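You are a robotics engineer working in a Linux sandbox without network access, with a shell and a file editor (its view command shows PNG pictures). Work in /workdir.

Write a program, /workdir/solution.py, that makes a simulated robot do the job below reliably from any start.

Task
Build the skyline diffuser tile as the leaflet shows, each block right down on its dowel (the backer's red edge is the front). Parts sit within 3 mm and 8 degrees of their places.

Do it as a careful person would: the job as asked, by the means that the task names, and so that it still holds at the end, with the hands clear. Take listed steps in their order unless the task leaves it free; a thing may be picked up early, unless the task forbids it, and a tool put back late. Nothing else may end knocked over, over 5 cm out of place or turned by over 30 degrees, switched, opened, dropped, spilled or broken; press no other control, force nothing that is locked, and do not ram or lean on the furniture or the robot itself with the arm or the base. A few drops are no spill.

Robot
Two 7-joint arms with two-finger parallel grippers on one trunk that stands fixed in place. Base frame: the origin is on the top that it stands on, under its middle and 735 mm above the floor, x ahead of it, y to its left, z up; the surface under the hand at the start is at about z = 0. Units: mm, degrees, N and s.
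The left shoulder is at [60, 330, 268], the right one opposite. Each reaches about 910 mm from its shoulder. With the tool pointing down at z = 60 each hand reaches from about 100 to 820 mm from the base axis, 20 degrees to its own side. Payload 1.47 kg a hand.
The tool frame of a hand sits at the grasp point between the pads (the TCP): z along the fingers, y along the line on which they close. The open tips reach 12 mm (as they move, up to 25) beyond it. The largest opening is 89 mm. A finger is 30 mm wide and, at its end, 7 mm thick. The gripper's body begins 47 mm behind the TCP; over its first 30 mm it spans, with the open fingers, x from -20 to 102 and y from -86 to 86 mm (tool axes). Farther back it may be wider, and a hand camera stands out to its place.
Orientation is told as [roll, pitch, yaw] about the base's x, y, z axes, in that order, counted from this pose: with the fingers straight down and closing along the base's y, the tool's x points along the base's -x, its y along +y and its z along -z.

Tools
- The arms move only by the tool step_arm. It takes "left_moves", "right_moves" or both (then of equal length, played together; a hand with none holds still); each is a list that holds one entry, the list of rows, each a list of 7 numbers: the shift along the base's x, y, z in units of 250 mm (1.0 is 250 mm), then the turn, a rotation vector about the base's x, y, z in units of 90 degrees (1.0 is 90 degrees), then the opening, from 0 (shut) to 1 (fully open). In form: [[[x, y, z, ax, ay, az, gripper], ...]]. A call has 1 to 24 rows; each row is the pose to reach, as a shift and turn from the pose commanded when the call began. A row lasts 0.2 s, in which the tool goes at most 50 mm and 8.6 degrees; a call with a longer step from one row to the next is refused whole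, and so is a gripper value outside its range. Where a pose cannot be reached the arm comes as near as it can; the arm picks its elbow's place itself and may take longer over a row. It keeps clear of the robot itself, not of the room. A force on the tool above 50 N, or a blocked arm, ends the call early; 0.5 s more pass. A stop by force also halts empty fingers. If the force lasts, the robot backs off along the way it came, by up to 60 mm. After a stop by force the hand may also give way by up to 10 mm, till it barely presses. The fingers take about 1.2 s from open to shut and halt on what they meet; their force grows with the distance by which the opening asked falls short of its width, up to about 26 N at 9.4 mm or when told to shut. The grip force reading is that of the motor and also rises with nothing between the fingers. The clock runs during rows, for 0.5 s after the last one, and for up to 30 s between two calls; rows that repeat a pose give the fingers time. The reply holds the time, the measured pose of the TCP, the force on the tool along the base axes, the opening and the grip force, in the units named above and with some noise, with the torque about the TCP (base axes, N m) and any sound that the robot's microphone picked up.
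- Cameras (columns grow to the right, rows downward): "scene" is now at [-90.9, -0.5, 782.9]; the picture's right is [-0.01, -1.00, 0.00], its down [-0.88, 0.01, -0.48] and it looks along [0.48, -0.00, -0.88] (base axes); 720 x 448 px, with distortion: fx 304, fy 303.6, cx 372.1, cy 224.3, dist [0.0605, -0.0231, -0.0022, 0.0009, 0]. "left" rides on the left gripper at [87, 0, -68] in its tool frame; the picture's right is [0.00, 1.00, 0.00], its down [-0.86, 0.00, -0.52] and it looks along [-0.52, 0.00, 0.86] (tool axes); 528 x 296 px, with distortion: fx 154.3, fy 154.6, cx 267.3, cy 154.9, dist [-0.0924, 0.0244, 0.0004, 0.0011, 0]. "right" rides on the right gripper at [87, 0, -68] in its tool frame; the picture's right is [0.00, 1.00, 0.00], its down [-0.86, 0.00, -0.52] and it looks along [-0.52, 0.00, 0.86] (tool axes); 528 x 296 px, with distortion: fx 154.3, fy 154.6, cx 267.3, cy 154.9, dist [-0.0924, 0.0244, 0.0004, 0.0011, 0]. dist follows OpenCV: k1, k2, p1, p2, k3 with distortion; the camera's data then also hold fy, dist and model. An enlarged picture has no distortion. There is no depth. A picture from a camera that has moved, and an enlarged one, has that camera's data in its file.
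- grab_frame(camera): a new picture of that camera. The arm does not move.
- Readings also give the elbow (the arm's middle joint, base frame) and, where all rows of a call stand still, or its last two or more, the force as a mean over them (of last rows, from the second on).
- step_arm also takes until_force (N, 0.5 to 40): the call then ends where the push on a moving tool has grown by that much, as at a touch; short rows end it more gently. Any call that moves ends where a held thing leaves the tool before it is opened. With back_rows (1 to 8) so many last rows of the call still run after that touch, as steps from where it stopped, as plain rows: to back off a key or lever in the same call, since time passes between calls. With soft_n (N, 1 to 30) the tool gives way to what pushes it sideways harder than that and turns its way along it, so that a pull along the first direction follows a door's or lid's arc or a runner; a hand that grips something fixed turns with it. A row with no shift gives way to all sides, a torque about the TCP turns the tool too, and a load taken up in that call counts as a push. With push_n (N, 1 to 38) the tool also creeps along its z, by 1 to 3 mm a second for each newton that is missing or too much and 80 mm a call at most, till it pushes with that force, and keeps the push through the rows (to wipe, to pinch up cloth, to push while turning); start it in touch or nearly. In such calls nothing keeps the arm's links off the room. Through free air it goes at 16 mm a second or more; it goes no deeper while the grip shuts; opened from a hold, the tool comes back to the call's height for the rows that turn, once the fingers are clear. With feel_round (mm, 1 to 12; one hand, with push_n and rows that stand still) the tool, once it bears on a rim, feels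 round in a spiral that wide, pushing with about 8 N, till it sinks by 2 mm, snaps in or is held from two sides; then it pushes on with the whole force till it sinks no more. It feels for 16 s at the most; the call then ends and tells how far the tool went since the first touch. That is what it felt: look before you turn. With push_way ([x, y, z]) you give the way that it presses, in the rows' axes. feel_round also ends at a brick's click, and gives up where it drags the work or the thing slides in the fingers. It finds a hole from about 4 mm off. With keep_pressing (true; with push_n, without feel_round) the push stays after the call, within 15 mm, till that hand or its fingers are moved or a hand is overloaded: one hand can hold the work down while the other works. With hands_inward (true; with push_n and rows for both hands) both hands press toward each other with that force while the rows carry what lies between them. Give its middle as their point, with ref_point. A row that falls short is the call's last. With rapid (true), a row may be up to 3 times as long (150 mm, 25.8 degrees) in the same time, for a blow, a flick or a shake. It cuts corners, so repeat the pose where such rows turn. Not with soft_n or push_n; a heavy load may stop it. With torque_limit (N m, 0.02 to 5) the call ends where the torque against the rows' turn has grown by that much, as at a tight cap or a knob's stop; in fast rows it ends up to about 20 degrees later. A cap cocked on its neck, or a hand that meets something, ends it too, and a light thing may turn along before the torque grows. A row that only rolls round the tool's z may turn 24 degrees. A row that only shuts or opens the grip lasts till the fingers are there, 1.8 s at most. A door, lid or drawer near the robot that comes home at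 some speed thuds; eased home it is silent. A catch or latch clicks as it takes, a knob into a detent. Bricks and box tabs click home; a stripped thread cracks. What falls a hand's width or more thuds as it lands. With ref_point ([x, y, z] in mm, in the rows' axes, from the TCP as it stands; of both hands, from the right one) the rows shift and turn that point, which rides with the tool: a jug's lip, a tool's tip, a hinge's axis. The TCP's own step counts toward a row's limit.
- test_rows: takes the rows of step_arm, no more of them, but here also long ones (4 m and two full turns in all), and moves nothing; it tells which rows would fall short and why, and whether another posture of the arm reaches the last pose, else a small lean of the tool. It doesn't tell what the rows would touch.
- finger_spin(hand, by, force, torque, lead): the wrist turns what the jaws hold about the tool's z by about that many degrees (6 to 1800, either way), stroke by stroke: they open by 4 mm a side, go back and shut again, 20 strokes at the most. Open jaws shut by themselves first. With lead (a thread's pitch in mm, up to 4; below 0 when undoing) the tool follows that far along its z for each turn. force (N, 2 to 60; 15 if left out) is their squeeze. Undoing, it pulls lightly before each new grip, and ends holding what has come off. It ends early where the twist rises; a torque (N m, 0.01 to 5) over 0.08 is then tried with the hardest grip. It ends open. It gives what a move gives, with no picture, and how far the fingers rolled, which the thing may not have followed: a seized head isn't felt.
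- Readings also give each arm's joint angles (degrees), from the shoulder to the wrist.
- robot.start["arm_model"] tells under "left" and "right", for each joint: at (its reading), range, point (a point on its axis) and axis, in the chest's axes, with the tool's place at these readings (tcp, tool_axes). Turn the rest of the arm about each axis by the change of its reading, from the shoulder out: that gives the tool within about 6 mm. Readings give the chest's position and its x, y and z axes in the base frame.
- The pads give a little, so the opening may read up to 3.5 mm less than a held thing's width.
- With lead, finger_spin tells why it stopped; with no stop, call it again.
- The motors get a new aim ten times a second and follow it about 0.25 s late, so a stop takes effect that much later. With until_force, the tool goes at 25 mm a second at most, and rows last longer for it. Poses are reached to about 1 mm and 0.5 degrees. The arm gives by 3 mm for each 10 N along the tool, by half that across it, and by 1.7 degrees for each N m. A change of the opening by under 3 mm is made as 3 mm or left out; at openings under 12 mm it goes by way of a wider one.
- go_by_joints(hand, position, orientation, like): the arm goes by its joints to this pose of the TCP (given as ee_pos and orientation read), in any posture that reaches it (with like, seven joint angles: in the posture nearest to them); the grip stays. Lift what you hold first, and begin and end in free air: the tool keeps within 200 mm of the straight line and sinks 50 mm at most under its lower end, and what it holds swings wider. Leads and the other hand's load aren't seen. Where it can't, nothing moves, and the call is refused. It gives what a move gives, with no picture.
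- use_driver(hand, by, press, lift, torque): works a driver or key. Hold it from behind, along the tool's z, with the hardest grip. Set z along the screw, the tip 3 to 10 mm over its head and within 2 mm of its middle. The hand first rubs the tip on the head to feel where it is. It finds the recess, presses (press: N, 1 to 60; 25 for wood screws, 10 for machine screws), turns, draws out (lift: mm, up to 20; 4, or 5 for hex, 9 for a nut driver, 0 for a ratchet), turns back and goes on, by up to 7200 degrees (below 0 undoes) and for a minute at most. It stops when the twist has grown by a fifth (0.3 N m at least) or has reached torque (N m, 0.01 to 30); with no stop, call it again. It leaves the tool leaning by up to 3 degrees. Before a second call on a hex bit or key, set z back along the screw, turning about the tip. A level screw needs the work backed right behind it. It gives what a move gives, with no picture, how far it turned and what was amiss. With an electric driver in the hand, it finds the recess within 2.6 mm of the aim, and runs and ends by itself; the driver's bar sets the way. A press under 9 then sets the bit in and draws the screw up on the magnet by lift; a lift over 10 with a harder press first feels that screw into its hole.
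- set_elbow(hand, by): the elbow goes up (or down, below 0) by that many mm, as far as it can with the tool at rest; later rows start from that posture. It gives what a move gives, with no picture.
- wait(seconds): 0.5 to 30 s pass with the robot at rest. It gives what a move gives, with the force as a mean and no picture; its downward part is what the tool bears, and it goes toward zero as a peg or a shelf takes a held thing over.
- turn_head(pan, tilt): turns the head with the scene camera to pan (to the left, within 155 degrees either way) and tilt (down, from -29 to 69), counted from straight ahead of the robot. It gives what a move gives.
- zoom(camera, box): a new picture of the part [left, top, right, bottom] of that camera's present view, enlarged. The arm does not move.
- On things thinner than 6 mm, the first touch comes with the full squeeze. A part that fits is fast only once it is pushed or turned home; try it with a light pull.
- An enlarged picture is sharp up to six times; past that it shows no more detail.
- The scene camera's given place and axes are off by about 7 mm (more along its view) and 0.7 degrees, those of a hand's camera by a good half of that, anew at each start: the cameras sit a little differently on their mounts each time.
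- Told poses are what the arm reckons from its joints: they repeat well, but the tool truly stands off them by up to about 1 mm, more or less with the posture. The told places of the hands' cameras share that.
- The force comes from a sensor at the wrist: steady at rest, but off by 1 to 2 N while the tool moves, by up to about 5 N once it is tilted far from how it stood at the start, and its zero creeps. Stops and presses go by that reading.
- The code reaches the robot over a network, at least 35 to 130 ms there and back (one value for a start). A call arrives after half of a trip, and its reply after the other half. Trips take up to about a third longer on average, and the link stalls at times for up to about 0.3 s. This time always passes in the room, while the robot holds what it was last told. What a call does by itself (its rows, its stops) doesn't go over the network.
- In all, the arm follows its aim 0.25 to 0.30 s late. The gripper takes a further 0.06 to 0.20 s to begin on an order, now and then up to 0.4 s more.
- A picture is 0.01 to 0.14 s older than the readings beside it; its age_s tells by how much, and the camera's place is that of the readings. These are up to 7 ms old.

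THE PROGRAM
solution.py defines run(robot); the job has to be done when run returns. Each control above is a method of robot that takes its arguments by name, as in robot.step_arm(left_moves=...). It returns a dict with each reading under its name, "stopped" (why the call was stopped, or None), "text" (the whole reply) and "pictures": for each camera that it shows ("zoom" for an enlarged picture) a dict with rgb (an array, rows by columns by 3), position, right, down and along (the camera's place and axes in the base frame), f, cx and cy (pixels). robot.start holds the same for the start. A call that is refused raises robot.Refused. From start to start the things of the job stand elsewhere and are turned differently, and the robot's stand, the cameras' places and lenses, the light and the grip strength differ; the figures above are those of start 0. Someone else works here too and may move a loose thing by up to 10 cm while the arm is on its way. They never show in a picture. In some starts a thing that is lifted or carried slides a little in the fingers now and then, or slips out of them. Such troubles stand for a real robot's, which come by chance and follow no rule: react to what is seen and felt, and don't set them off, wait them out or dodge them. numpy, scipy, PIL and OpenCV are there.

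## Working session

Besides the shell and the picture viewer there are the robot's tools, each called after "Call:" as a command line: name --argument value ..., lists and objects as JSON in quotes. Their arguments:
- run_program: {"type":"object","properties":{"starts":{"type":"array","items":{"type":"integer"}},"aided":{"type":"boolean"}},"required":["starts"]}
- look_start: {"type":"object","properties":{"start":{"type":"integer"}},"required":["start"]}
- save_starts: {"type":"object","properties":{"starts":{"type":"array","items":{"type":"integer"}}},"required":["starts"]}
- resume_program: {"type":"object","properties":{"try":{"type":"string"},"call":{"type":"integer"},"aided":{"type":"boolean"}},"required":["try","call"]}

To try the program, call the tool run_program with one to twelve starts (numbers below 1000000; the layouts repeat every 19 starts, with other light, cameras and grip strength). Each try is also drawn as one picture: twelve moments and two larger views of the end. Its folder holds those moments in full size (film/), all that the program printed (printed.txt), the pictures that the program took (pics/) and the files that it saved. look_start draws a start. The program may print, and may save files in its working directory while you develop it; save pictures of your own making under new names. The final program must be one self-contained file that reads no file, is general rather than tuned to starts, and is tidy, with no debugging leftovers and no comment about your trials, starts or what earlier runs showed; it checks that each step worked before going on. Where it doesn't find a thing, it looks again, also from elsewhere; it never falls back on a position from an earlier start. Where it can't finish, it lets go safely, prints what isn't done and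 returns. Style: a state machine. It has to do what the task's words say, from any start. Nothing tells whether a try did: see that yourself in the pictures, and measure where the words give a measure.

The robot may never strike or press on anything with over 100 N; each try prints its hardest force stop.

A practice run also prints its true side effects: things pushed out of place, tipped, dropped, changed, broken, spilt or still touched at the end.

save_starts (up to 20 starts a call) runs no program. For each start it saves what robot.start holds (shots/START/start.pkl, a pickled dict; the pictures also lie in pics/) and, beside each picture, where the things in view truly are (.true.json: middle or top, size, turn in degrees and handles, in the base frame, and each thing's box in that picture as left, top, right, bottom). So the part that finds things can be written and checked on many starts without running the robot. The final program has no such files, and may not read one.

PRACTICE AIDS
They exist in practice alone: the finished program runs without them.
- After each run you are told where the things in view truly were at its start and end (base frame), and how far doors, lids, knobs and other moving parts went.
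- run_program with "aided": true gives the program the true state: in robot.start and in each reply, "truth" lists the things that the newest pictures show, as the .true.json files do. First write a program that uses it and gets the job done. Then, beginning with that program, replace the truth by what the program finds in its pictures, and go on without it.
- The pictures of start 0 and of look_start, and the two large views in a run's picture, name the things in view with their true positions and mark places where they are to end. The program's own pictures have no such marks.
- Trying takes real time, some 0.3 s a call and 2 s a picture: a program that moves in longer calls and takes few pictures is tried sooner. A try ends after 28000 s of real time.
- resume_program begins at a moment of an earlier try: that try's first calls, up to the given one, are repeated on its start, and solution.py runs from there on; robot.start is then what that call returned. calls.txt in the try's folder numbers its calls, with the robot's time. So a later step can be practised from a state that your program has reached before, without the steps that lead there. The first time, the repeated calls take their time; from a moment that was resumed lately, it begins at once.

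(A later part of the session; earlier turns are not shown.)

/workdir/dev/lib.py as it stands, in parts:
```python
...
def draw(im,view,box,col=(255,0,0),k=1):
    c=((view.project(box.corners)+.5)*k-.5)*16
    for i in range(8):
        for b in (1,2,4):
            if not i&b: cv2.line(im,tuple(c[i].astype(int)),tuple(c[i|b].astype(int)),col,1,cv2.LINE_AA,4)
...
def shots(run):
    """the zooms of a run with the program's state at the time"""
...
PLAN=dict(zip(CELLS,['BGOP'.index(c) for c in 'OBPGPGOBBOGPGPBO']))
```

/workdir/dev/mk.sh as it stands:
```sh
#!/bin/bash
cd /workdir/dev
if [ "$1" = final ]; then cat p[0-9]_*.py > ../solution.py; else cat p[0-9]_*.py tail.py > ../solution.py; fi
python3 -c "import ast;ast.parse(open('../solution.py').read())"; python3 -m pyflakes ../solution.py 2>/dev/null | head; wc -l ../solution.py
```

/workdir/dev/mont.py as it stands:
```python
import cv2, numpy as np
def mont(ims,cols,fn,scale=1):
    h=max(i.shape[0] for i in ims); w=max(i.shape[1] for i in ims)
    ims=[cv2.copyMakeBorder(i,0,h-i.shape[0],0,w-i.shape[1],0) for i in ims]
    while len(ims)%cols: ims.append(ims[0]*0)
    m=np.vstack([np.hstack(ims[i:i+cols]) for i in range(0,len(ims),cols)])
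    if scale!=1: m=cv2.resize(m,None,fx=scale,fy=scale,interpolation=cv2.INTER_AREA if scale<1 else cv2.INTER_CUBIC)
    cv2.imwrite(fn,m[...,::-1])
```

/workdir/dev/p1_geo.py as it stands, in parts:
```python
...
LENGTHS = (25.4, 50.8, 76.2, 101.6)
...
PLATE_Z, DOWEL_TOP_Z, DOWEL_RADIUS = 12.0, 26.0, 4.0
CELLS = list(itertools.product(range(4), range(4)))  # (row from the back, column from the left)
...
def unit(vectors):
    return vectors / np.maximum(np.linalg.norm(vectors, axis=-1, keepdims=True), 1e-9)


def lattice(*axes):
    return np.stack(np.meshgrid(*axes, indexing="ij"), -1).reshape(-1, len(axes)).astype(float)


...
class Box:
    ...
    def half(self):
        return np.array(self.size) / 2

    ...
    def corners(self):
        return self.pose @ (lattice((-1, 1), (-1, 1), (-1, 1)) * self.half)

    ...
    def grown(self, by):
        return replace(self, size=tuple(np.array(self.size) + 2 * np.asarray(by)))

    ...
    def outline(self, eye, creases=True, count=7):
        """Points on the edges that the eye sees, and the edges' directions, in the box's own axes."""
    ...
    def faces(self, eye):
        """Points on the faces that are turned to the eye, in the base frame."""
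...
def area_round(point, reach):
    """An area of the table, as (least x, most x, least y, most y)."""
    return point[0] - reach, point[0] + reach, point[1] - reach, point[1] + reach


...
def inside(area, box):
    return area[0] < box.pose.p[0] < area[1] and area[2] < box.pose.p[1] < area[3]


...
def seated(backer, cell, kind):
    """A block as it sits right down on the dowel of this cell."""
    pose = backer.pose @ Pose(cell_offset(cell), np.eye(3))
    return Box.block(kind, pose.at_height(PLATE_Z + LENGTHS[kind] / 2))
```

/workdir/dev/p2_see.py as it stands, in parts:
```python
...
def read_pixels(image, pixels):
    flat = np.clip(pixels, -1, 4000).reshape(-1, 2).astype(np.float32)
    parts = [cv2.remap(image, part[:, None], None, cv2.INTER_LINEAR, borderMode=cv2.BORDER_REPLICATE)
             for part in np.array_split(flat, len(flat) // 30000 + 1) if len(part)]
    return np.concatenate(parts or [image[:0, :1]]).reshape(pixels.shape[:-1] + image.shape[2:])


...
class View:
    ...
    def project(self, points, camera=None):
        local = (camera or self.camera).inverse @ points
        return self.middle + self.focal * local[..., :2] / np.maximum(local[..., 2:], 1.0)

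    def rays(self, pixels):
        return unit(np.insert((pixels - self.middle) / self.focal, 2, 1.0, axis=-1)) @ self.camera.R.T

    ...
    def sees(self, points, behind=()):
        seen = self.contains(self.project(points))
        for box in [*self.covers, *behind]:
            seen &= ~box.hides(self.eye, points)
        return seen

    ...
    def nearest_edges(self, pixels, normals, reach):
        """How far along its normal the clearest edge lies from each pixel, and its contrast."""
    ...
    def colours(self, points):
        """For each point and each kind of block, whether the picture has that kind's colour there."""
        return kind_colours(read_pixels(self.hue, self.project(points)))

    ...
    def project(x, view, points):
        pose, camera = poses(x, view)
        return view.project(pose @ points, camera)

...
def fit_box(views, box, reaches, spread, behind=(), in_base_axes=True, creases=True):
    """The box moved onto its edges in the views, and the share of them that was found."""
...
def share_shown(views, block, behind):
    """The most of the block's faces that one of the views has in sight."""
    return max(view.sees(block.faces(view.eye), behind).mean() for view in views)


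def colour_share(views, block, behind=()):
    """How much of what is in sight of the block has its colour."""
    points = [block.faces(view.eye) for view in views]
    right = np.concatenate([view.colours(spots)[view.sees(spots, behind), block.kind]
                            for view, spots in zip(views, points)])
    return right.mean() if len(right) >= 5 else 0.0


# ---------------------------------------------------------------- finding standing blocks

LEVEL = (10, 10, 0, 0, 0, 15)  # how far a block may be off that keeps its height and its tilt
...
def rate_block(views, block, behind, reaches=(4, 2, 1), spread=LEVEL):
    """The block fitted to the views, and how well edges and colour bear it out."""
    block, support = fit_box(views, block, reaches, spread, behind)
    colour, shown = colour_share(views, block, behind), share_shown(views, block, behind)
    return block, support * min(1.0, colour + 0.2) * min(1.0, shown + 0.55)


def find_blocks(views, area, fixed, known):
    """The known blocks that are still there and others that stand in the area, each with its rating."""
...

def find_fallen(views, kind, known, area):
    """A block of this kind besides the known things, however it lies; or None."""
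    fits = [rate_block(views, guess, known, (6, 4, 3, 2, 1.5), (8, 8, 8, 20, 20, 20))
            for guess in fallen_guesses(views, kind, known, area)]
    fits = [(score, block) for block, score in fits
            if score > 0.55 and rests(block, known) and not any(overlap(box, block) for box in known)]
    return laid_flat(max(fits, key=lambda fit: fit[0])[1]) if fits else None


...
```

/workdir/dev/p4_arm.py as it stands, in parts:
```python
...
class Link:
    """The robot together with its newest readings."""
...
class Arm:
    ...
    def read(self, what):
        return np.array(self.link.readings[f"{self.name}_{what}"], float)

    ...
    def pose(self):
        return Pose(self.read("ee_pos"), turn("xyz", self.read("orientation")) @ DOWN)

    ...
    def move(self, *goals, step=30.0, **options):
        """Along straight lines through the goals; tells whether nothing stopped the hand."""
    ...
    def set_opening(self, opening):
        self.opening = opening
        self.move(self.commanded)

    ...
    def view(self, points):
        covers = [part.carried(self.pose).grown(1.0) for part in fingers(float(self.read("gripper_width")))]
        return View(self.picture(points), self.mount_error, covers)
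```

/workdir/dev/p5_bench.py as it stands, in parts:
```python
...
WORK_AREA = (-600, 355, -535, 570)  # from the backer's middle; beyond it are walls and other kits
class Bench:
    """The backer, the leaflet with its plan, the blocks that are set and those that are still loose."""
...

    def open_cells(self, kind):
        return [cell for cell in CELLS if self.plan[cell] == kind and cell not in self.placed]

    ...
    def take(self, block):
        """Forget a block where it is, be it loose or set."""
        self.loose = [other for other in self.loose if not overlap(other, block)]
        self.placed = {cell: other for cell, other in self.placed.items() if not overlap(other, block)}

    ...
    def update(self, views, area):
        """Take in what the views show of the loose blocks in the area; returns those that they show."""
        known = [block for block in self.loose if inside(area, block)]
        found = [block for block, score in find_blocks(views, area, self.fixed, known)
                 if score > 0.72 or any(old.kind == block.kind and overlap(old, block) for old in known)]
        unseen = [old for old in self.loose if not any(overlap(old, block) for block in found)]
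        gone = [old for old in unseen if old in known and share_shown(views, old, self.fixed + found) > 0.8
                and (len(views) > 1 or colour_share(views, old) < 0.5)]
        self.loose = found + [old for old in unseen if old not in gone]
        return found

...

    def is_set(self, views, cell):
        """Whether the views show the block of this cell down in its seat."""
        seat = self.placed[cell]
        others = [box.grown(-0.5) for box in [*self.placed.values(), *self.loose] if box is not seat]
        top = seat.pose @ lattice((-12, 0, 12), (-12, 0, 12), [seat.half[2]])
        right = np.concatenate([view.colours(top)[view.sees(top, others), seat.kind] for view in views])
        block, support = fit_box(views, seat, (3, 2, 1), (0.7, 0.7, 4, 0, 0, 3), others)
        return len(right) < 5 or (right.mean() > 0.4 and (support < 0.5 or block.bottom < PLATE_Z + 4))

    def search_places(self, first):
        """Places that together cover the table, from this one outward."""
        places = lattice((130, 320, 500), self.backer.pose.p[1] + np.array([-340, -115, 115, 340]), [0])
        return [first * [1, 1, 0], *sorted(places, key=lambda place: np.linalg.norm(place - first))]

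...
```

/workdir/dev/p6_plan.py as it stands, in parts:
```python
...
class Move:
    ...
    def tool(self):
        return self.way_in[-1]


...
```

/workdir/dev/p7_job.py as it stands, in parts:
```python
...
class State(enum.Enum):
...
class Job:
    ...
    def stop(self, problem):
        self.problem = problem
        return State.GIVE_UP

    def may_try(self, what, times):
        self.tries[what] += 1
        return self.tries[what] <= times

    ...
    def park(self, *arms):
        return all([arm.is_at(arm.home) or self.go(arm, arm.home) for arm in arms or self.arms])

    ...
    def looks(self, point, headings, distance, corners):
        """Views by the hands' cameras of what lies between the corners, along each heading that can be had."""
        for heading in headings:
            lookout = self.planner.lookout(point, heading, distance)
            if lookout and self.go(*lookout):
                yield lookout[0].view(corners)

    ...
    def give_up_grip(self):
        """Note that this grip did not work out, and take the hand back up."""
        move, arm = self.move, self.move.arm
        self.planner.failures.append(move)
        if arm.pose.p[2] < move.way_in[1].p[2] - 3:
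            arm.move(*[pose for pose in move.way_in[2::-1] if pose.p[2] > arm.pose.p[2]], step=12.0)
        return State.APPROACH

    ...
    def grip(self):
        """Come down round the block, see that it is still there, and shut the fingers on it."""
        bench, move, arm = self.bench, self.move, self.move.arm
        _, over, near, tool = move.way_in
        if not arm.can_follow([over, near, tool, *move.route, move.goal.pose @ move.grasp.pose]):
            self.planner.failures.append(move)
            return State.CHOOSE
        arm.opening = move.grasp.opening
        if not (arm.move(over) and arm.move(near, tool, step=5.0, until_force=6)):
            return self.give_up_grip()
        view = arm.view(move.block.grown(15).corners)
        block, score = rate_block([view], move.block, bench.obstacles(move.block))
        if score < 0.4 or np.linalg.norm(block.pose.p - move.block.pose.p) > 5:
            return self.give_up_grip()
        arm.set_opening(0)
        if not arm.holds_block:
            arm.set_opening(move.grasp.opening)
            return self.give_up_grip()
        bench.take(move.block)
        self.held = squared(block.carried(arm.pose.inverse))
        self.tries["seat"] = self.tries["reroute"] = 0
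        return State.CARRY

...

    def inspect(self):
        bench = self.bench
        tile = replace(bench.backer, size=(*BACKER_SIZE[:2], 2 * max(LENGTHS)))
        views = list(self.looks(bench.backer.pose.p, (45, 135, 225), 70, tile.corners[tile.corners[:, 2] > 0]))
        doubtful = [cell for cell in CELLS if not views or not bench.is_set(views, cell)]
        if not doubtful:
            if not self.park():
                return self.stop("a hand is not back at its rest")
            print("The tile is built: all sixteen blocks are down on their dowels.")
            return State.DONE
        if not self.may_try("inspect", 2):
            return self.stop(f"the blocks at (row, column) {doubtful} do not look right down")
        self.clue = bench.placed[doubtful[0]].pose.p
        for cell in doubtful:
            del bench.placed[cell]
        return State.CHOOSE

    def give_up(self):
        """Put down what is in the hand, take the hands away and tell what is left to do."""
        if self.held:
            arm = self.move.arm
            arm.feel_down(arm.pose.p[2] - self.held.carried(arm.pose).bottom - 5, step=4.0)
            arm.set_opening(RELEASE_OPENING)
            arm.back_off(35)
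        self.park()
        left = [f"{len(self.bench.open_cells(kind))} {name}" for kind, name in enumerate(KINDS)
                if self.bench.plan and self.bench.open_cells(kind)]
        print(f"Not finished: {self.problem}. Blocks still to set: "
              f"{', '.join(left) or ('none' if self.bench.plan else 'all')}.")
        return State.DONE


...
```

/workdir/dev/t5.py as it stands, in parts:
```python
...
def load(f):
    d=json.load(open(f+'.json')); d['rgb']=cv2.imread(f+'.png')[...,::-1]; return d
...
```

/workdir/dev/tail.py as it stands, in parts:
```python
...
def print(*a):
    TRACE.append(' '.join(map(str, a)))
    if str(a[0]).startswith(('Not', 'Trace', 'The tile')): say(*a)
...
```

```bash
cd /workdir/runs; sed -n '/^240 /,/^345 /p' 015_start47/trace.txt | cut -c1-330 | head -40; echo; sed -n '/^33 /,/^60 /p' 015_start67/trace.txt | cut -c1-250;  sed -n '/^11[0-9] /,/^140 /p' 015_start50/trace.txt | cut -c1-250 | head -12
```

```text
240 t508 cpu0.5 approach->GRIP right k2 [255.  267.9  38.1] up1.0 tilt0 g0.0 c6.3 -> (2, 1) miss[0, 0, 0, 0] 
   STOP step_arm stopped in row 6 (right hand): the held thing left the tool; the commanded pose is now the measured one
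247 t520 cpu0.0 carry->LOST  
249 t524 cpu0.0 lost->CHOOSE  
249 t524 cpu0.0 choose->SEARCH right k2 [255.  267.9  38.1] up1.0 tilt0 g0.0 c6.3 -> (2, 1) 
261 t549 cpu7.1 search->CHOOSE  miss[0, 0, 0, 0] ['fallen k2 n4 [210.  356.4  19.1] ax[ 0.7 -0.7  0. ]', 'FLIPPED']
261 t549 cpu7.8 choose->APPROACH right k2 [ 244.4 -342.8   38.1] up1.0 tilt15 g1.2 c13.2 -> (1, 2) 
264 t564 cpu0.7 approach->GRIP right k2 [ 245.6 -340.2   38.1] up1.0 tilt15 g1.2 c12.9 -> (1, 2) miss[0, 0, 0, 0] 
274 t581 cpu0.3 aim->SEAT held [-0.5 -0.1  0.1] [-0. -0.  0.] ['tile[0.4 0.2] -0.32 s0.87']
276 t588 cpu0.0 seat->RELEASE off [ 0.6 -0.   0.2] 
278 t591 cpu1.1 choose->APPROACH left-150 k2 [210.  356.4  19.1] up-0.0 tilt0 g1.2 c14.9 -> [345.  362.2  19.1] 
282 t604 cpu0.6 approach->GRIP left-150 k2 [209.9 356.4  19.1] up-0.0 tilt0 g1.2 c15.9 -> [345.  362.2  19.1] miss[0, 0, 0, 0] 
   STOP step_arm stopped in row 5 (left hand): the arm was blocked (arm near the robot's body); the commanded pose is now the measured one
284 t606 cpu0.0 grip->APPROACH  
287 t609 cpu0.6 approach->GRIP left-150 k2 [209.4 356.4  19.1] up-0.0 tilt15 g0.4 c17.1 -> [345.  362.2  19.1] miss[0, 0, 0, 0] 
297 t626 cpu0.2 aim->SET_DOWN held [-0.1 -0.2 -1.1] [ 0.1  0.2 -0. ] 
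298 t629 cpu0.0 set_down->RELEASE off [0.1 0.7 0.4] 
300 t632 cpu0.9 choose->APPROACH left k2 [345.  362.2  19.1] up0.0 tilt30 g0.4 c31.2 -> [270.  187.2  38.1] 
303 t641 cpu0.6 approach->GRIP left k2 [345.2 362.1  19.1] up0.0 tilt30 g0.4 c31.2 -> [270.  187.2  38.1] miss[0, 0, 0, 0] 
314 t661 cpu0.2 aim->SET_DOWN held [ 0.5 -0.  -1.2] [-0.  -0.1  0. ] 
316 t672 cpu0.0 set_down->RELEASE off [-0.  -0.6 -0.8] 
318 t676 cpu0.2 choose->APPROACH left k2 [270.  187.2  38.1] up1.0 tilt0 g0.0 c3.3 -> (2, 1) 
321 t683 cpu0.4 approach->GRIP left k2 [270.2 187.6  38.1] up1.0 tilt0 g0.0 c3.3 -> (2, 1) miss[0, 0, 0, 0] 
331 t698 cpu0.3 aim->SEAT held [ 0.8 -0.1  0. ] [-0.   0.1  0. ] ['tile[ 0.8 -0. ] -0.27 s0.79']
333 t707 cpu0.0 seat->RELEASE off [ 0.1 -0.   0. ] 
335 t710 cpu0.4 choose->APPROACH left k3 [334.2 253.8  50.8] up1.0 tilt0 g0.0 c1.1 -> (1, 0) 
338 t714 cpu0.5 approach->GRIP left k3 [334.  253.8  50.8] up1.0 tilt0 g0.0 c1.1 -> (1, 0) miss[0, 0, 0, 0] 
348 t728 cpu0.2 aim->SEAT held [ 0.   0.1 -0.2] [ 0.   0.3 -0. ] ['tile[0.3 0.4] -0.38 s0.83']
350 t737 cpu0.0 seat->RELEASE off [-0.1 -0.3  0.1] 
352 t740 cpu0.5 choose->APPROACH right k3 [ 326.9 -322.3   50.8] up1.0 tilt0 g0.0 c2.5 -> (2, 3) 
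356 t747 cpu0.4 approach->GRIP right k3 [ 327.1 -322.8   50.8] up1.0 tilt0 g0.0 c2.5 -> (2, 3) miss[0, 0, 0, 0] 
366 t762 cpu0.3 aim->SEAT held [ 0.9  0.2 -0. ] [ 0.   0.3 -0. ] ['tile[0.9 0.7] -0.17 s0.94']
369 t773 cpu0.0 seat->RELEASE off [ 0.7 -0.6  2.2] ['[ 0.7 -0.4  2.4]>[ 0.7 -0.6  2.2] c[-3.4  7.7]']
371 t777 cpu0.4 choose->APPROACH right k3 [ 301.5 -257.3   50.8] up1.0 tilt0 g0.0 c3.0 -> (0, 2) 
374 t784 cpu0.5 approach->GRIP right k3 [ 301.8 -256.6   50.8] up1.0 tilt0 g0.0 c3.0 -> (0, 2) miss[0, 0, 0, 0] 
384 t798 cpu0.2 aim->SEAT held [-1.3 -0.2  0.4] [ 0. -0.  0.] ['tile[0.5 0.9] -0.16 s0.88']
387 t807 cpu0.0 seat->RELEASE off [ 0.1 -0.1  0.6] ['[ 0.1  0.  25.3]>[ 0.1 -0.1  0.6] c[8.1 8.7]']
389 t811 cpu0.4 choose->APPROACH left k3 [457.9 235.6  50.8] up1.0 tilt0 g0.0 c4.8 -> (3, 1) 
393 t826 cpu0.7 approach->GRIP left k3 [457.9 235.4  50.8] up1.0 tilt0 g0.0 c4.8 -> (3, 1) miss[0, 0, 0, 0] 
404 t843 cpu0.3 aim->SEAT held [ 0.4 -0.2  0. ] [0.  0.2 0. ] ['tile[ 0.3 -0.2] -0.38 s0.87']

33 t60 cpu0.8 approach->CHOOSE right k0 [271.7  85.   12.7] up1.0 tilt0 g1.2 c3.4 -> (2, 0) miss[0, 0, 0, 0] 
33 t60 cpu3.8 choose->APPROACH right k0 [272.1  84.6  12.7] up1.0 tilt0 g1.2 c3.4 -> (2, 0) 
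35 t68 cpu0.6 approach->GRIP right k0 [271.8  84.5  12.7] up1.0 tilt0 g1.2 c3.4 -> (2, 0) miss[0, 0, 0, 0] 
41 t83 cpu0.0 grip->APPROACH  
43 t84 cpu0.4 approach->CHOOSE right k0 [271.8  84.5  12.7] up1.0 tilt0 g1.2 c3.4 -> (2, 0) miss[0, 0, 0, 0] 
43 t84 cpu4.7 choose->APPROACH right k0 [241.5 163.8  12.7] up1.0 tilt0 g1.2 c5.1 -> (2, 0) 
45 t91 cpu0.9 approach->GRIP right k0 [241.7 163.5  12.7] up1.0 tilt0 g1.2 c5.1 -> (2, 0) miss[0, 0, 0, 0] 
55 t108 cpu0.3 aim->SEAT held [ 0.4 -0.  -0.2] [ 0.  -0.1 -0. ] ['tile[-0.4 -0.3] -0.01 s0.82']
56 t110 cpu0.0 seat->RELEASE off [ 0.  -0.4  0. ] 
58 t114 cpu2.9 choose->APPROACH right k0 [ 125.7 -176.3   12.7] up1.0 tilt30 g2.4 c11.8 -> (3, 2) 
61 t121 cpu0.6 approach->GRIP right k0 [ 126.9 -177.    12.7] up1.0 tilt30 g2.4 c11.7 -> (3, 2) miss[0, 0, 0, 0] 
71 t136 cpu0.2 aim->SEAT held [ 0.5 -0.1  0.2] [ 0.  -0.1  0. ] ['tile[0.2 0.1] -0.07 s0.92']
72 t139 cpu0.0 seat->RELEASE off [-0.3 -0.2  0.3] 
74 t142 cpu1.4 choose->APPROACH left k0 [378.6  97.8  12.7] up1.0 tilt30 g2.4 c15.3 -> (0, 1) 
78 t151 cpu0.8 approach->GRIP left k0 [377.3  98.5  12.7] up1.0 tilt30 g2.4 c14.4 -> (0, 1) miss[0, 0, 0, 0] 
89 t169 cpu0.2 aim->SEAT held [ 0.  -0.  -0.1] [-0. -0.  0.] ['tile[-0.3  0.3] 0.02 s0.93']
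90 t172 cpu0.0 seat->RELEASE off [-0.1  0.2  0. ] 
92 t176 cpu1.2 choose->APPROACH right k0 [ 387.  -273.3   12.7] up1.0 tilt45 g3.4 c23.0 -> [ 370.  -264.4   12.7] 
96 t187 cpu0.7 approach->GRIP right k0 [ 386.9 -272.3   12.7] up1.0 tilt45 g3.4 c23.7 -> [ 370.  -264.4   12.7] miss[0, 0, 0, 0] 
106 t203 cpu0.2 aim->SET_DOWN held [-1.  -0.1  0.3] [0.  0.2 0. ] 
107 t206 cpu0.0 set_down->RELEASE off [ 0.4  0.3 -3.4] 
109 t209 cpu0.8 choose->APPROACH right k0 [ 370.  -264.4   12.7] up1.0 tilt15 g2.4 c8.1 -> (1, 3) 
112 t217 cpu0.7 approach->GRIP right k0 [ 370.3 -263.6   12.7] up1.0 tilt15 g2.4 c7.4 -> (1, 3) miss[0, 0, 0, 0] 
122 t234 cpu0.2 aim->SEAT held [0.4 0.1 0.3] [ 0. -0. -0.] ['tile[0.1 0.7] -0.14 s0.97']
123 t237 cpu0.0 seat->RELEASE off [-0.4 -0.2  0.2] 
125 t241 cpu0.9 choose->APPROACH right k1 [ 453.5 -231.5   25.4] up1.0 tilt0 g0.0 c1.0 -> (0, 3) 
128 t245 cpu0.4 approach->GRIP right k1 [ 453.2 -231.5   25.4] up1.0 tilt0 g0.0 c1.0 -> (0, 3) miss[0, 0, 0, 0] 
138 t261 cpu0.2 aim->SEAT held [ 1.  -0.   0.3] [ 0. -0. -0.] ['tile[-0.5  1. ] -0.19 s1.00']
139 t265 cpu0.0 seat->RELEASE off [-0.1 -0.2  0.4] 
141 t268 cpu0.8 choose->APPROACH right k1 [166.4  39.8  25.4] up1.0 tilt0 g0.0 c1.4 -> (3, 0) 
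144 t275 cpu0.3 approach->GRIP right k1 [166.7  40.2  25.4] up1.0 tilt0 g0.0 c1.4 -> (3, 0) miss[0, 0, 0, 0] 
154 t288 cpu0.2 aim->SEAT held [ 0.3 -0.2  0.4] [0. 0. 0.] ['tile[0.2 0.4] -0.05 s0.91']
155 t292 cpu0.0 seat->RELEASE off [-0.1 -0.   0.2] 
157 t296 cpu0.7 choose->APPROACH left k1 [446.7  78.2  25.4] up1.0 tilt0 g0.0 c1.0 -> (1, 1) 
161 t305 cpu0.6 approach->GRIP left k1 [446.8  78.4  25.4] up1.0 tilt0 g0.0 c1.0 -> (1, 1) miss[0, 0, 0, 0] 
171 t322 cpu0.2 aim->SEAT held [-0.2 -0.1  0.1] [-0.  -0.1  0. ] ['tile[0.1 0.7] -0.05 s0.91']
172 t325 cpu0.0 seat->RELEASE off [ 0.4 -0.5 -0.1] 
174 t329 cpu0.8 choose->APPROACH left k1 [ 115.2 -241.4   25.4] up1.0 tilt15 g1.2 c12.8 -> (2, 2) 
177 t335 cpu0.6 approach->GRIP left k1 [ 113.7 -240.7   25.4] up1.0 tilt15 g1.2 c13.2 -> (2, 2) miss[0, 0, 0, 0] 
    left hand would fall short: row 1, 2, 3, 4 (row 1: the arm would meet the other arm; short by 98.0 mm and 7.0 degrees; another posture of the arm reaches the last pose)
178 t335 cpu0.0 grip->CHOOSE  
178 t335 cpu2.1 choose->APPROACH right150 k1 [ 113.7 -240.7   25.4] up1.0 tilt15 g1.2 c20.4 -> (2, 2) 
181 t350 cpu0.6 approach->GRIP right150 k1 [ 114.8 -241.    25.4] up1.0 tilt15 g1.2 c19.6 -> (2, 2) miss[0, 0, 0, 0] 
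191 t367 cpu0.2 aim->SEAT held [ 0.3 -0.1  0. ] [-0.  -0.1  0. ] ['tile[0.7 1.2] -0.03 s0.90']
193 t374 cpu0.0 seat->RELEASE off [ 0.  -0.1 -0.1] 
195 t377 cpu0.9 choose->APPROACH left k2 [355.9 170.1  38.1] up1.0 tilt0 g0.0 c1.2 -> (0, 0) 
199 t386 cpu0.6 approach->GRIP left k2 [356.1 169.5  38.1] up1.0 tilt0 g0.0 c1.2 -> (0, 0) miss[0, 0, 0, 0] 
209 t402 cpu0.3 aim->SEAT held [-0.2 -0.1 -0.2] [0.  0.3 0. ] ['tile[0.  0.2] -0.13 s0.84']
211 t409 cpu0.0 seat->RELEASE off [ 0.3 -0.7  0.1] 
213 t412 cpu0.8 choose->APPROACH left k2 [324.  281.4  38.1] up1.0 tilt0 g0.0 c3.2 -> (2, 1) 
216 t417 cpu0.4 approach->GRIP left k2 [323.1 280.7  38.1] up1.0 tilt0 g0.0 c3.2 -> (2, 1) miss[0, 0, 0, 0] 
226 t433 cpu0.3 aim->SEAT held [-0.6  0.  -0. ] [ 0.  -0.1 -0. ] ['tile[0.7 0.2] -0.12 s0.94']
228 t440 cpu0.0 seat->RELEASE off [ 0.3 -0.7  0.1] 
230 t443 cpu0.5 choose->APPROACH right k2 [ 300.3 -421.3   38.1] up1.0 tilt0 g0.0 c3.3 -> (3, 3) 
234 t452 cpu0.5 approach->GRIP right k2 [ 300.6 -420.2   38.1] up1.0 tilt0 g0.0 c3.3 -> (3, 3) miss[0, 0, 0, 0] 
244 t468 cpu0.3 aim->SEAT held [ 0.2 -0.2  0.1] [ 0. -0.  0.] ['tile[1.  1.1] -0.11 s0.96']
246 t475 cpu0.0 seat->RELEASE off [ 0.  -0.1  0.3] 
248 t479 cpu0.3 choose->APPROACH right k2 [ 316.2 -338.5   38.1] up1.0 tilt0 g0.0 c3.5 -> (1, 2) 
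251 t483 cpu0.5 approach->GRIP right k2 [ 316.  -338.7   38.1] up1.0 tilt0 g0.0 c3.5 -> (1, 2) miss[0, 0, 0, 0] 
261 t498 cpu0.3 aim->SEAT held [-0.1 -0.2 -0.4] [0.  0.1 0. ] ['tile[0.3 1. ] -0.13 s0.87']
264 t507 cpu0.0 seat->RELEASE off [0.1 0.1 0.2] ['[-0.1  0.2 50.2]>[-1.   0.  21.7] c[-10.  20.]']
266 t510 cpu0.4 choose->APPROACH right k3 [ 427.8 -339.    50.8] up1.0 tilt0 g0.0 c1.2 -> (2, 3) 
269 t515 cpu0.5 approach->GRIP right k3 [ 427.6 -338.6   50.8] up1.0 tilt0 g0.0 c1.2 -> (2, 3) miss[0, 0, 0, 0] 
279 t530 cpu0.3 aim->SEAT held [ 0.7 -0.2  0.4] [0.  0.2 0. ] ['tile[1.2 1.4] -0.13 s0.88']
281 t538 cpu0.0 seat->RELEASE off [0.1 0.4 0.1] 
283 t542 cpu0.2 choose->APPROACH right k3 [ 382.8 -466.5   50.8] up1.0 tilt0 g0.0 c1.8 -> (0, 2) 
286 t549 cpu0.4 approach->GRIP right k3 [ 382.7 -466.3   50.8] up1.0 tilt0 g0.0 c1.8 -> (0, 2) miss[0, 0, 0, 0] 
296 t564 cpu0.3 aim->SEAT held [-0.3  0.1  0.4] [ 0.  0. -0.] ['tile[0.3 0.7] -0.21 s0.87']
298 t573 cpu0.0 seat->RELEASE off [ 0.1 -0.1  0.4] 
300 t576 cpu0.1 choose->APPROACH left k3 [444.5 171.2  50.8] up1.0 tilt0 g0.0 c1.1 -> (1, 0) 
304 t582 cpu0.6 approach->GRIP left k3 [443.8 170.7  50.8] up1.0 tilt0 g0.0 c1.1 -> (1, 0) miss[0, 0, 0, 0] 
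314 t596 cpu0.2 aim->SEAT held [ 2.4  0.1 -9.8] [ 0.1  0.3 -0. ] ['tile[0.5 0.1] -0.22 s0.91']
316 t605 cpu0.0 seat->RELEASE off [ 0.3 -0.5  0.9] 
318 t608 cpu0.1 choose->APPROACH left k3 [456.  270.5  50.8] up1.0 tilt0 g0.0 c2.5 -> (3, 1) 
321 t613 cpu0.4 approach->GRIP left k3 [456.4 269.3  50.8] up1.0 tilt0 g0.0 c2.4 -> (3, 1) miss[0, 0, 0, 0] 
331 t630 cpu0.3 aim->SEAT held [-0.7 -0.1  0.3] [0.  0.3 0. ] ['tile[1.3 0.4] -0.18 s0.87']
333 t639 cpu0.0 seat->RELEASE off [ 0.4 -0.5  0.4] 
335 t642 cpu0.0 choose->INSPECT left k3 [456.4 269.3  50.8] up1.0 tilt0 g0.0 c2.4 -> (3, 1) 
343 t656 cpu0.4 inspect->CHOOSE  
343 t656 cpu0.0 choose->SEARCH left k3 [456.4 269.3  50.8] up1.0 tilt0 g0.0 c2.4 -> (3, 1) 
373 t726 cpu16.1 search->CHOOSE  miss[0, 0, 0, 0] ['fallen k0 n4 none', 'fallen k0 n4 none', 'fallen k0 n4 [399.3 -76.6  52.9] ax[-0. -0.  1.]']
373 t726 cpu37.5 choose->SEARCH left k3 [456.4 269.3  50.8] up1.0 tilt0 g0.0 c2.4 -> (3, 1) 
399 t820 cpu10.6 search->CHOOSE  miss[0, 0, 0, 0] ['fallen k0 n4 none', 'fallen k0 n4 [400.9 -76.5  34.8] ax[ 0.  0. -1.]', 'end unseen', 'end unseen', 'FLIPPED']
399 t820 cpu26.0 choose->SEARCH left k3 [456.4 269.3  50.8] up1.0 tilt0 g0.0 c2.4 -> (3, 1) 
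409 t868 cpu5.2 search->CHOOSE  miss[0, 0, 0, 0] ['fallen k0 n4 [400.  -77.6  36.9] ax[0.7 0.  0.7]']
409 t868 cpu17.9 choose->SEARCH left k3 [456.4 269.3  50.8] up1.0 tilt0 g0.0 c2.4 -> (3, 1) 
419 t906 cpu5.6 search->CHOOSE  miss[0, 0, 0, 0] ['fallen k0 n4 [402.7 -78.8  40.1] ax[-0.9  0.1 -0.5]', 'FLIPPED']
419 t906 cpu13.1 choose->GIVE_UP left k3 [456.4 269.3  50.8] up1.0 tilt0 g0.0 c2.4 -> (3, 1) 
Not finished: the hands cannot get at a brown one-inch block. Blocks still to set: 1 brown one-inch.
420 t922 cpu0.0 give_up->DONE  
112 t216 cpu0.6 approach->GRIP right k1 [ 399.2 -160.3   25.4] up1.0 tilt0 g0.0 c1.3 -> (0, 3) miss[0, 0, 0, 0] 
117 t229 cpu0.0 grip->APPROACH  
119 t230 cpu0.6 approach->CHOOSE right k1 [ 399.2 -160.3   25.4] up1.0 tilt0 g0.0 c1.3 -> (0, 3) miss[0, 0, 0, 0] 
119 t230 cpu4.1 choose->APPROACH right k1 [ 349.5 -118.9   25.4] up1.0 tilt0 g0.0 c0.4 -> (0, 3) 
121 t240 cpu0.5 approach->CHOOSE right k1 [ 349.5 -118.9   25.4] up1.0 tilt0 g0.0 c0.4 -> (0, 3) miss[0, 0, 0, 0] 
121 t240 cpu3.0 choose->APPROACH right k1 [ 347.1 -159.    25.4] up1.0 tilt0 g0.0 c1.1 -> (0, 3) 
123 t249 cpu0.8 approach->GRIP right k1 [ 346.7 -158.9   25.4] up1.0 tilt0 g0.0 c1.1 -> (0, 3) miss[0, 0, 0, 0] 
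133 t266 cpu0.2 aim->SEAT held [0.6 0.1 0.6] [ 0.   0.2 -0. ] ['tile[-0.3 -0. ] 0.07 s0.97']
134 t270 cpu0.0 seat->RELEASE off [ 0.  -0.3  0.3] 
136 t273 cpu2.7 choose->APPROACH right k1 [219.  279.   25.4] up1.0 tilt0 g0.0 c6.5 -> (3, 0) 
139 t282 cpu0.4 approach->GRIP right k1 [220.4 278.6  25.4] up1.0 tilt0 g0.0 c6.5 -> (3, 0) miss[0, 0, 0, 0] 
149 t297 cpu0.2 aim->SEAT held [ 0.7 -0.1 -0. ] [-0.   0.1  0. ] ['tile[0.4 0. ] 0.06 s0.83']
```

```bash
cd /workdir/dev; cat > v8.py <<'EOF'
from lib import *
import sys
class R: pass
run,call=sys.argv[1],int(sys.argv[2]); st=int(run.split('start')[1])
s=[s for s in shots(run) if s.call==call][0]
r=R(); r.start=pickle.load(open(f'../shots/{st%19}/start.pkl','rb')); link=Link(r); arms=[Arm(link,'left'),Arm(link,'right')]
b=Bench(arms); b.backer,b.leaflet,b.plan,b.loose=s.backer,s.leaflet,PLAN,list(s.loose); b.placed={c:seated(b.backer,c,PLAN[c]) for c in s.placed}
v=s.view(); tgt=b.loose[-1]; print('target',tgt.pose.p,tgt.pose.yaw)
F=find_blocks([v],area_round(tgt.pose.p,125),b.fixed,[x for x in b.loose if inside(area_round(tgt.pose.p,125),x)])
im=cv2.resize(s.pic['rgb'],None,fx=2,fy=2)
for x,sc in F: print(x.kind,x.pose.p,round(x.pose.yaw,1),round(sc,2)); draw(im,v,x,k=2)
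cv2.imwrite(sys.argv[3],im[...,::-1])
EOF
python3 v8.py 015_start67 33 /tmp/a.png; python3 v8.py 015_start50 119 /tmp/b.png; python3 -c "
import cv2,numpy as np
cv2.imwrite('/tmp/a.png',np.vstack([cv2.imread('/tmp/a.png'),cv2.imread('/tmp/b.png')]))"
```

```text
target [271.67  85.01  12.7 ] 74.00865863614519
0 [378.77  97.79  12.7 ] 43.1 1.0
2 [358.22 169.51  38.1 ] 1.7 0.92
1 [166.52  40.7   25.4 ] 75.6 0.92
0 [272.05  84.59  12.7 ] 73.0 0.86
target [464.94 268.5   50.8 ] 82.64001940673822
```

View /tmp/a.png

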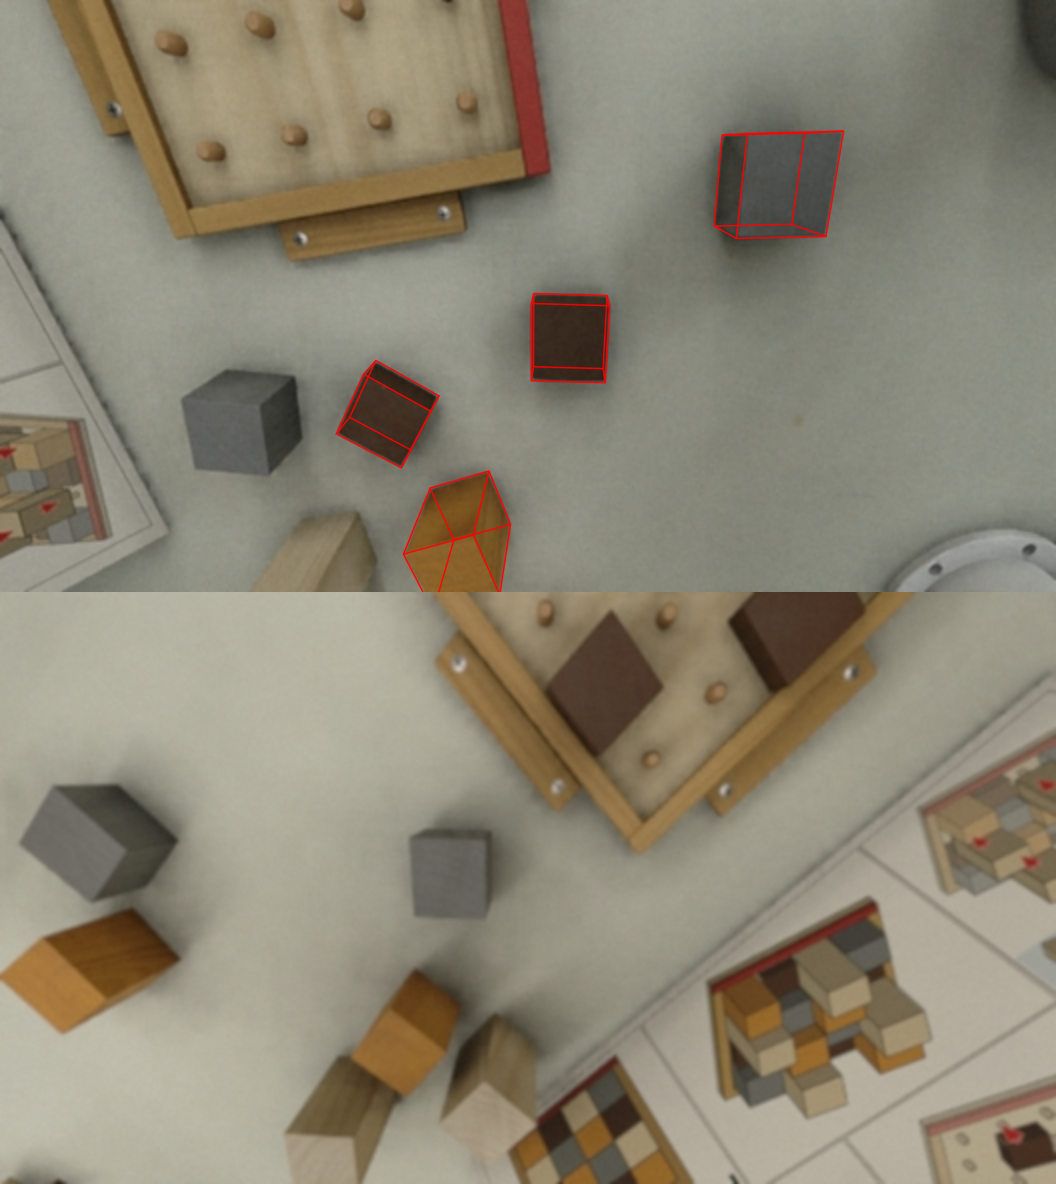

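```bash
cd /workdir/dev; python3 - <<'EOF'
from lib import *
for s in shots('015_start50'):
    if 110<s.call<125:
        T=s.truth; T=T['things'] if isinstance(T,dict) else T
        print(s.call,s.state,[t['centre'] for t in T if abs(t['size'][2]-51)<2 and t['centre'][1]<-80])
EOF
```

```text
112 approach [[194.0, -266.0, 25.0], [398.0, -161.0, 25.0]]
116 grip [[194.0, -266.0, 25.0], [346.0, -159.0, 25.0]]
119 approach [[194.0, -266.0, 25.0], [346.0, -159.0, 25.0]]
121 approach [[194.0, -266.0, 25.0], [346.0, -159.0, 25.0]]
123 approach [[194.0, -266.0, 25.0], [346.0, -159.0, 25.0]]
```

```bash
cd /workdir/dev; sed -i 's/tgt=b.loose\[-1\];/tgt=min(b.loose,key=lambda x:np.linalg.norm(x.pose.p[:2]-s.tool.p[:2]));/' v8.py; python3 v8.py 015_start50 119 /tmp/a.png
```

```text
target [ 399.18 -160.34   25.4 ] -50.0239909492064
3 [ 434.49 -236.04   50.8 ] 85.6 0.93
2 [ 377.59 -244.66   38.1 ] -1.0 0.9
1 [ 346.62 -159.04   25.4 ] 38.0 0.87
1 [ 349.47 -118.93   25.4 ] 83.1 0.72
```

View /tmp/a.png

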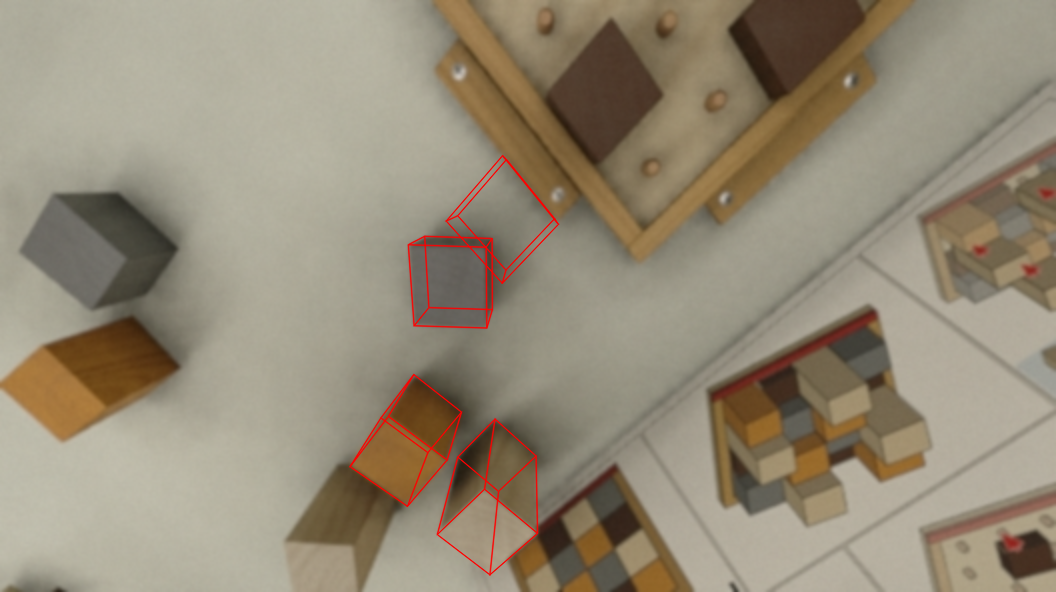

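```bash
cd /workdir/dev; cat > v9.py <<'EOF'
from lib import *
import sys
class R: pass
r=R(); r.start=pickle.load(open(f'../shots/0/start.pkl','rb')); link=Link(r); arms=[Arm(link,'left'),Arm(link,'right')]
rows=[]
for run in sys.argv[2:]:
    for s in shots(run):
        if s.state not in ('approach','survey') or not s.truth or not s.leaflet: continue
        b=Bench(arms); b.backer,b.leaflet,b.plan,b.loose=s.backer,s.leaflet,PLAN,list(s.loose); b.placed={c:seated(b.backer,c,PLAN[c]) for c in s.placed}
        v=s.view(); area=area_round(s.tool.p,125) if s.state=='approach' else ((0,640,-50,540) if v.rays(v.size/2)[1]>0 else (0,640,-540,50))
        T=s.truth; T=T['things'] if isinstance(T,dict) else T
        F=find_blocks([v],area,b.fixed,[x for x in b.loose if inside(area,x)])
        for x,sc in F:
            true=any(abs(t['size'][2]-LENGTHS[x.kind])<2 and np.linalg.norm(np.array(t['centre'])-x.pose.p)<7 for t in T)
            others=b.fixed+[y for y,_ in F if y is not x]
            pts=x.faces(v.eye); pts=pts[v.sees(pts,others)]
            P,W=x.outline(v.eye,False); P=x.pose@P; W=W@x.pose.R.T; k=v.sees(P,others); px=v.project(P[k]); n=unit(v.project(P[k]+W[k])-px)[:,::-1]*[1,-1]
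            con=v.nearest_edges(px,n,1.5)[1] if k.sum() else np.zeros(1)
            rows.append((run,s.call,s.state,x.kind,true,sc,np.percentile(con,30),np.median(con),np.median(read_pixels(v.hue,v.project(pts)),0) if len(pts) else np.zeros(3),x.pose.p))
pickle.dump(rows,open(sys.argv[1],'wb'))
EOF
(python3 v9.py /tmp/r1.pkl 015_start38 015_start40 015_start47 013_start51 & python3 v9.py /tmp/r2.pkl 015_start50 015_start51 015_start67 012_start7; wait); python3 - <<'EOF'
import pickle,numpy as np
np.set_printoptions(suppress=True,precision=2,linewidth=180)
R=pickle.load(open('/tmp/r1.pkl','rb'))+pickle.load(open('/tmp/r2.pkl','rb'))
for k in range(4):
    T=[r for r in R if r[3]==k and r[4]]
    print(k,len(T),'score',np.percentile([r[5] for r in T],[0,2,10,50]),'c30',np.percentile([r[6] for r in T],[0,2,10,50]),'c50',np.percentile([r[7] for r in T],[0,2,10,50]),'light',np.percentile([r[8][0] for r in T],[0,5,50,95,100]))
for r in R:
    if not r[4]: print(r[0][4:],r[1],r[2],'k',r[3],*np.round(r[5:8],2),r[8],r[9].round())
EOF
```

```text
0 93 score [0.76 0.79 0.84 0.89] c30 [0.26 0.31 0.37 0.51] c50 [0.33 0.35 0.44 0.55] light [-1.45 -1.28 -1.12 -0.97 -0.87]
1 113 score [0.6  0.64 0.85 0.94] c30 [0.07 0.11 0.15 0.24] c50 [0.08 0.15 0.21 0.3 ] light [-1.17 -0.91 -0.65 -0.43 -0.4 ]
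2 147 score [0.58 0.83 0.87 0.97] c30 [0.   0.3  0.36 0.45] c50 [0.   0.38 0.43 0.51] light [-0.96 -0.91 -0.68 -0.44 -0.38]
3 158 score [0.65 0.84 0.89 0.98] c30 [0.1  0.11 0.12 0.15] c50 [0.12 0.13 0.14 0.18] light [-0.75 -0.57 -0.21 -0.05  0.08]
start38 31 survey k 3 0.58 0.03 0.1 [-0.2   0.06  0.06] [449.  48.  51.]
start38 31 survey k 3 0.56 0.01 0.03 [-0.33  0.02  0.03] [ 348. -281.   51.]
start40 258 approach k 1 0.56 0.04 0.07 [-0.47  0.01  0.03] [ 490. -315.   25.]
start47 31 survey k 3 0.57 0.02 0.05 [-0.47  0.05  0.06] [ 264. -284.   51.]
start47 54 approach k 3 0.57 0.04 0.06 [-0.15  0.09  0.08] [309. 260.  51.]
start47 98 approach k 1 0.56 0.02 0.05 [-0.38  0.02  0.04] [297. 264.  25.]
start50 43 survey k 3 0.72 0.04 0.06 [-0.37  0.1   0.21] [ 251. -537.   51.]
start50 43 survey k 1 0.57 0.06 0.14 [-0.31  0.02  0.02] [ 449. -196.   25.]
start50 119 approach k 1 0.72 0.05 0.13 [-0.31  0.    0.01] [ 349. -119.   25.]
start67 112 approach k 2 0.56 0.16 0.37 [-1.16  0.52  0.87] [ 307. -383.   38.]
start67 128 approach k 1 0.66 0.05 0.06 [-0.28  0.    0.02] [ 450. -270.   25.]
start7 27 survey k 1 0.56 0.02 0.03 [-0.31  0.    0.02] [606. 172.  25.]
start7 28 survey k 3 0.72 0.03 0.05 [-0.38  0.11  0.23] [ 244. -536.   51.]
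```

```bash
cd /workdir/dev; cat > ed.py <<'EOF'
def sub(f,a,b):
    s=open(f).read(); assert s.count(a)==1,(f,s.count(a),a); open(f,'w').write(s.replace(a,b))
def cut(f,a,z,b):
    s=open(f).read(); assert s.count(a)==1,(f,s.count(a),a); i=s.index(a); j=s.index(z,i+len(a)) if z else len(s); open(f,'w').write(s[:i]+b+s[j:])
EOF
python3 - <<'EOF'
from ed import *
sub('p2_see.py','''# ---------------------------------------------------------------- finding standing blocks
''','''def outline_contrast(views, block, behind):
    """The contrast that most of the block's outline has at least; a shadow's is weak."""
    contrasts = [np.zeros(1)]
    for view in views:
        points, ways = block.outline(view.eye, creases=False)
        seen = view.sees(block.pose @ points, behind)
        if seen.any():
            pixels, ahead = view.project(block.pose @ np.array([points[seen], (points + ways)[seen]]))
            contrasts.append(view.nearest_edges(pixels, unit(ahead - pixels)[:, ::-1] * [1, -1], 1.5)[1])
    return np.percentile(np.concatenate(contrasts), 33)


# ---------------------------------------------------------------- finding standing blocks
''')
sub('p2_see.py','''    colour, shown = colour_share(views, block, behind), share_shown(views, block, behind)
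    return block, support * min(1.0, colour + 0.2) * min(1.0, shown + 0.55)
''','''    signs = (0.2 + colour_share(views, block, behind), 0.55 + share_shown(views, block, behind),
             0.65 + 4 * outline_contrast(views, block, behind))
    return block, support * np.minimum(signs, 1).prod()
''')
cut('p5_bench.py','    def is_set(','    def search_places','''    def looks_set(self, views, cell):
        """Whether the views show nothing amiss with the block of this cell."""
        seat = self.placed[cell]
        others = [box.grown(-0.5) for box in self.placed.values() if box is not seat]
        top = seat.pose @ lattice((-12, 0, 12), (-12, 0, 12), [seat.half[2]])
        right = np.concatenate([view.colours(top)[view.sees(top, others), seat.kind] for view in views])
        block, support = fit_box(views, seat, (3, 2, 1), (0.7, 0.7, 4, 0, 0, 3), others)
        return len(right) < 9 or (right.mean() > 0.2 and (support < 0.8 or block.bottom < PLATE_Z + 10))

''')
cut('p7_job.py','    def inspect(self):','    def give_up(self)','''    def inspect(self):
        """Look at the full tile; what seems amiss is looked at from other sides before it is done anew."""
        bench, doubtful = self.bench, CELLS
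        tile = bench.backer.grown((0, 0, max(LENGTHS))).corners.clip([-np.inf, -np.inf, 0])
        for headings, distance in (((45, 135, 225), 70), ((0, 90, 180, 270), 120)):
            views = list(self.looks(bench.backer.pose.p, headings, distance, tile))
            doubtful = [cell for cell in doubtful if not views or not bench.looks_set(views, cell)]
            if not doubtful:
                if not self.park():
                    return self.stop("a hand is not back at its rest")
                print("The tile is built: all sixteen blocks are down on their dowels.")
                return State.DONE
        if not views or not self.may_try("inspect", 2):
            return self.stop(f"the blocks at (row, column) {doubtful} are not seen to be right down")
        self.clue = bench.placed[doubtful[0]].pose.p
        for cell in doubtful:
            del bench.placed[cell]
        return State.CHOOSE

''')
sub('p5_bench.py','''        found = [block for block, score in find_blocks(views, area, self.fixed, known)
''','''        found = [block for block, score in find_blocks(views, self.clipped(area), self.fixed, known)
''')
sub('p5_bench.py','find_fallen(views, kind, known, area)','find_fallen(views, kind, known, self.clipped(area))')
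sub('p5_bench.py','''    def open_cells(self''','''    def clipped(self, area):
        """The part of an area in which a block of this kit can be."""
        limits = np.repeat(self.backer.pose.p[:2], 2) + WORK_AREA + [20, -20, 20, -20]
        return np.clip(area, limits[[0, 0, 2, 2]], limits[[1, 1, 3, 3]])

    def open_cells(self''')
sub('p7_job.py','''        if score < 0.4 or np.linalg.norm(block.pose.p - move.block.pose.p) > 5:
            return self.give_up_grip()
        arm.set_opening(0)
        if not arm.holds_block:
            arm.set_opening(move.grasp.opening)
            return self.give_up_grip()
        bench.take(move.block)
''','''        if score < 0.35 or np.linalg.norm(block.pose.p - move.block.pose.p) > 5:
            return self.give_up_grip()
        arm.set_opening(0)
        bench.take(move.block)
        if not arm.holds_block:
            arm.set_opening(move.grasp.opening)
            return self.give_up_grip()
''')
EOF
sed -i 's/^INJECT = {} .*/INJECT = {2: 0.93, 7: 0.85, 12: 0.9}/' tail.py; ./mk.sh
```

```text
1832 ../solution.py
```

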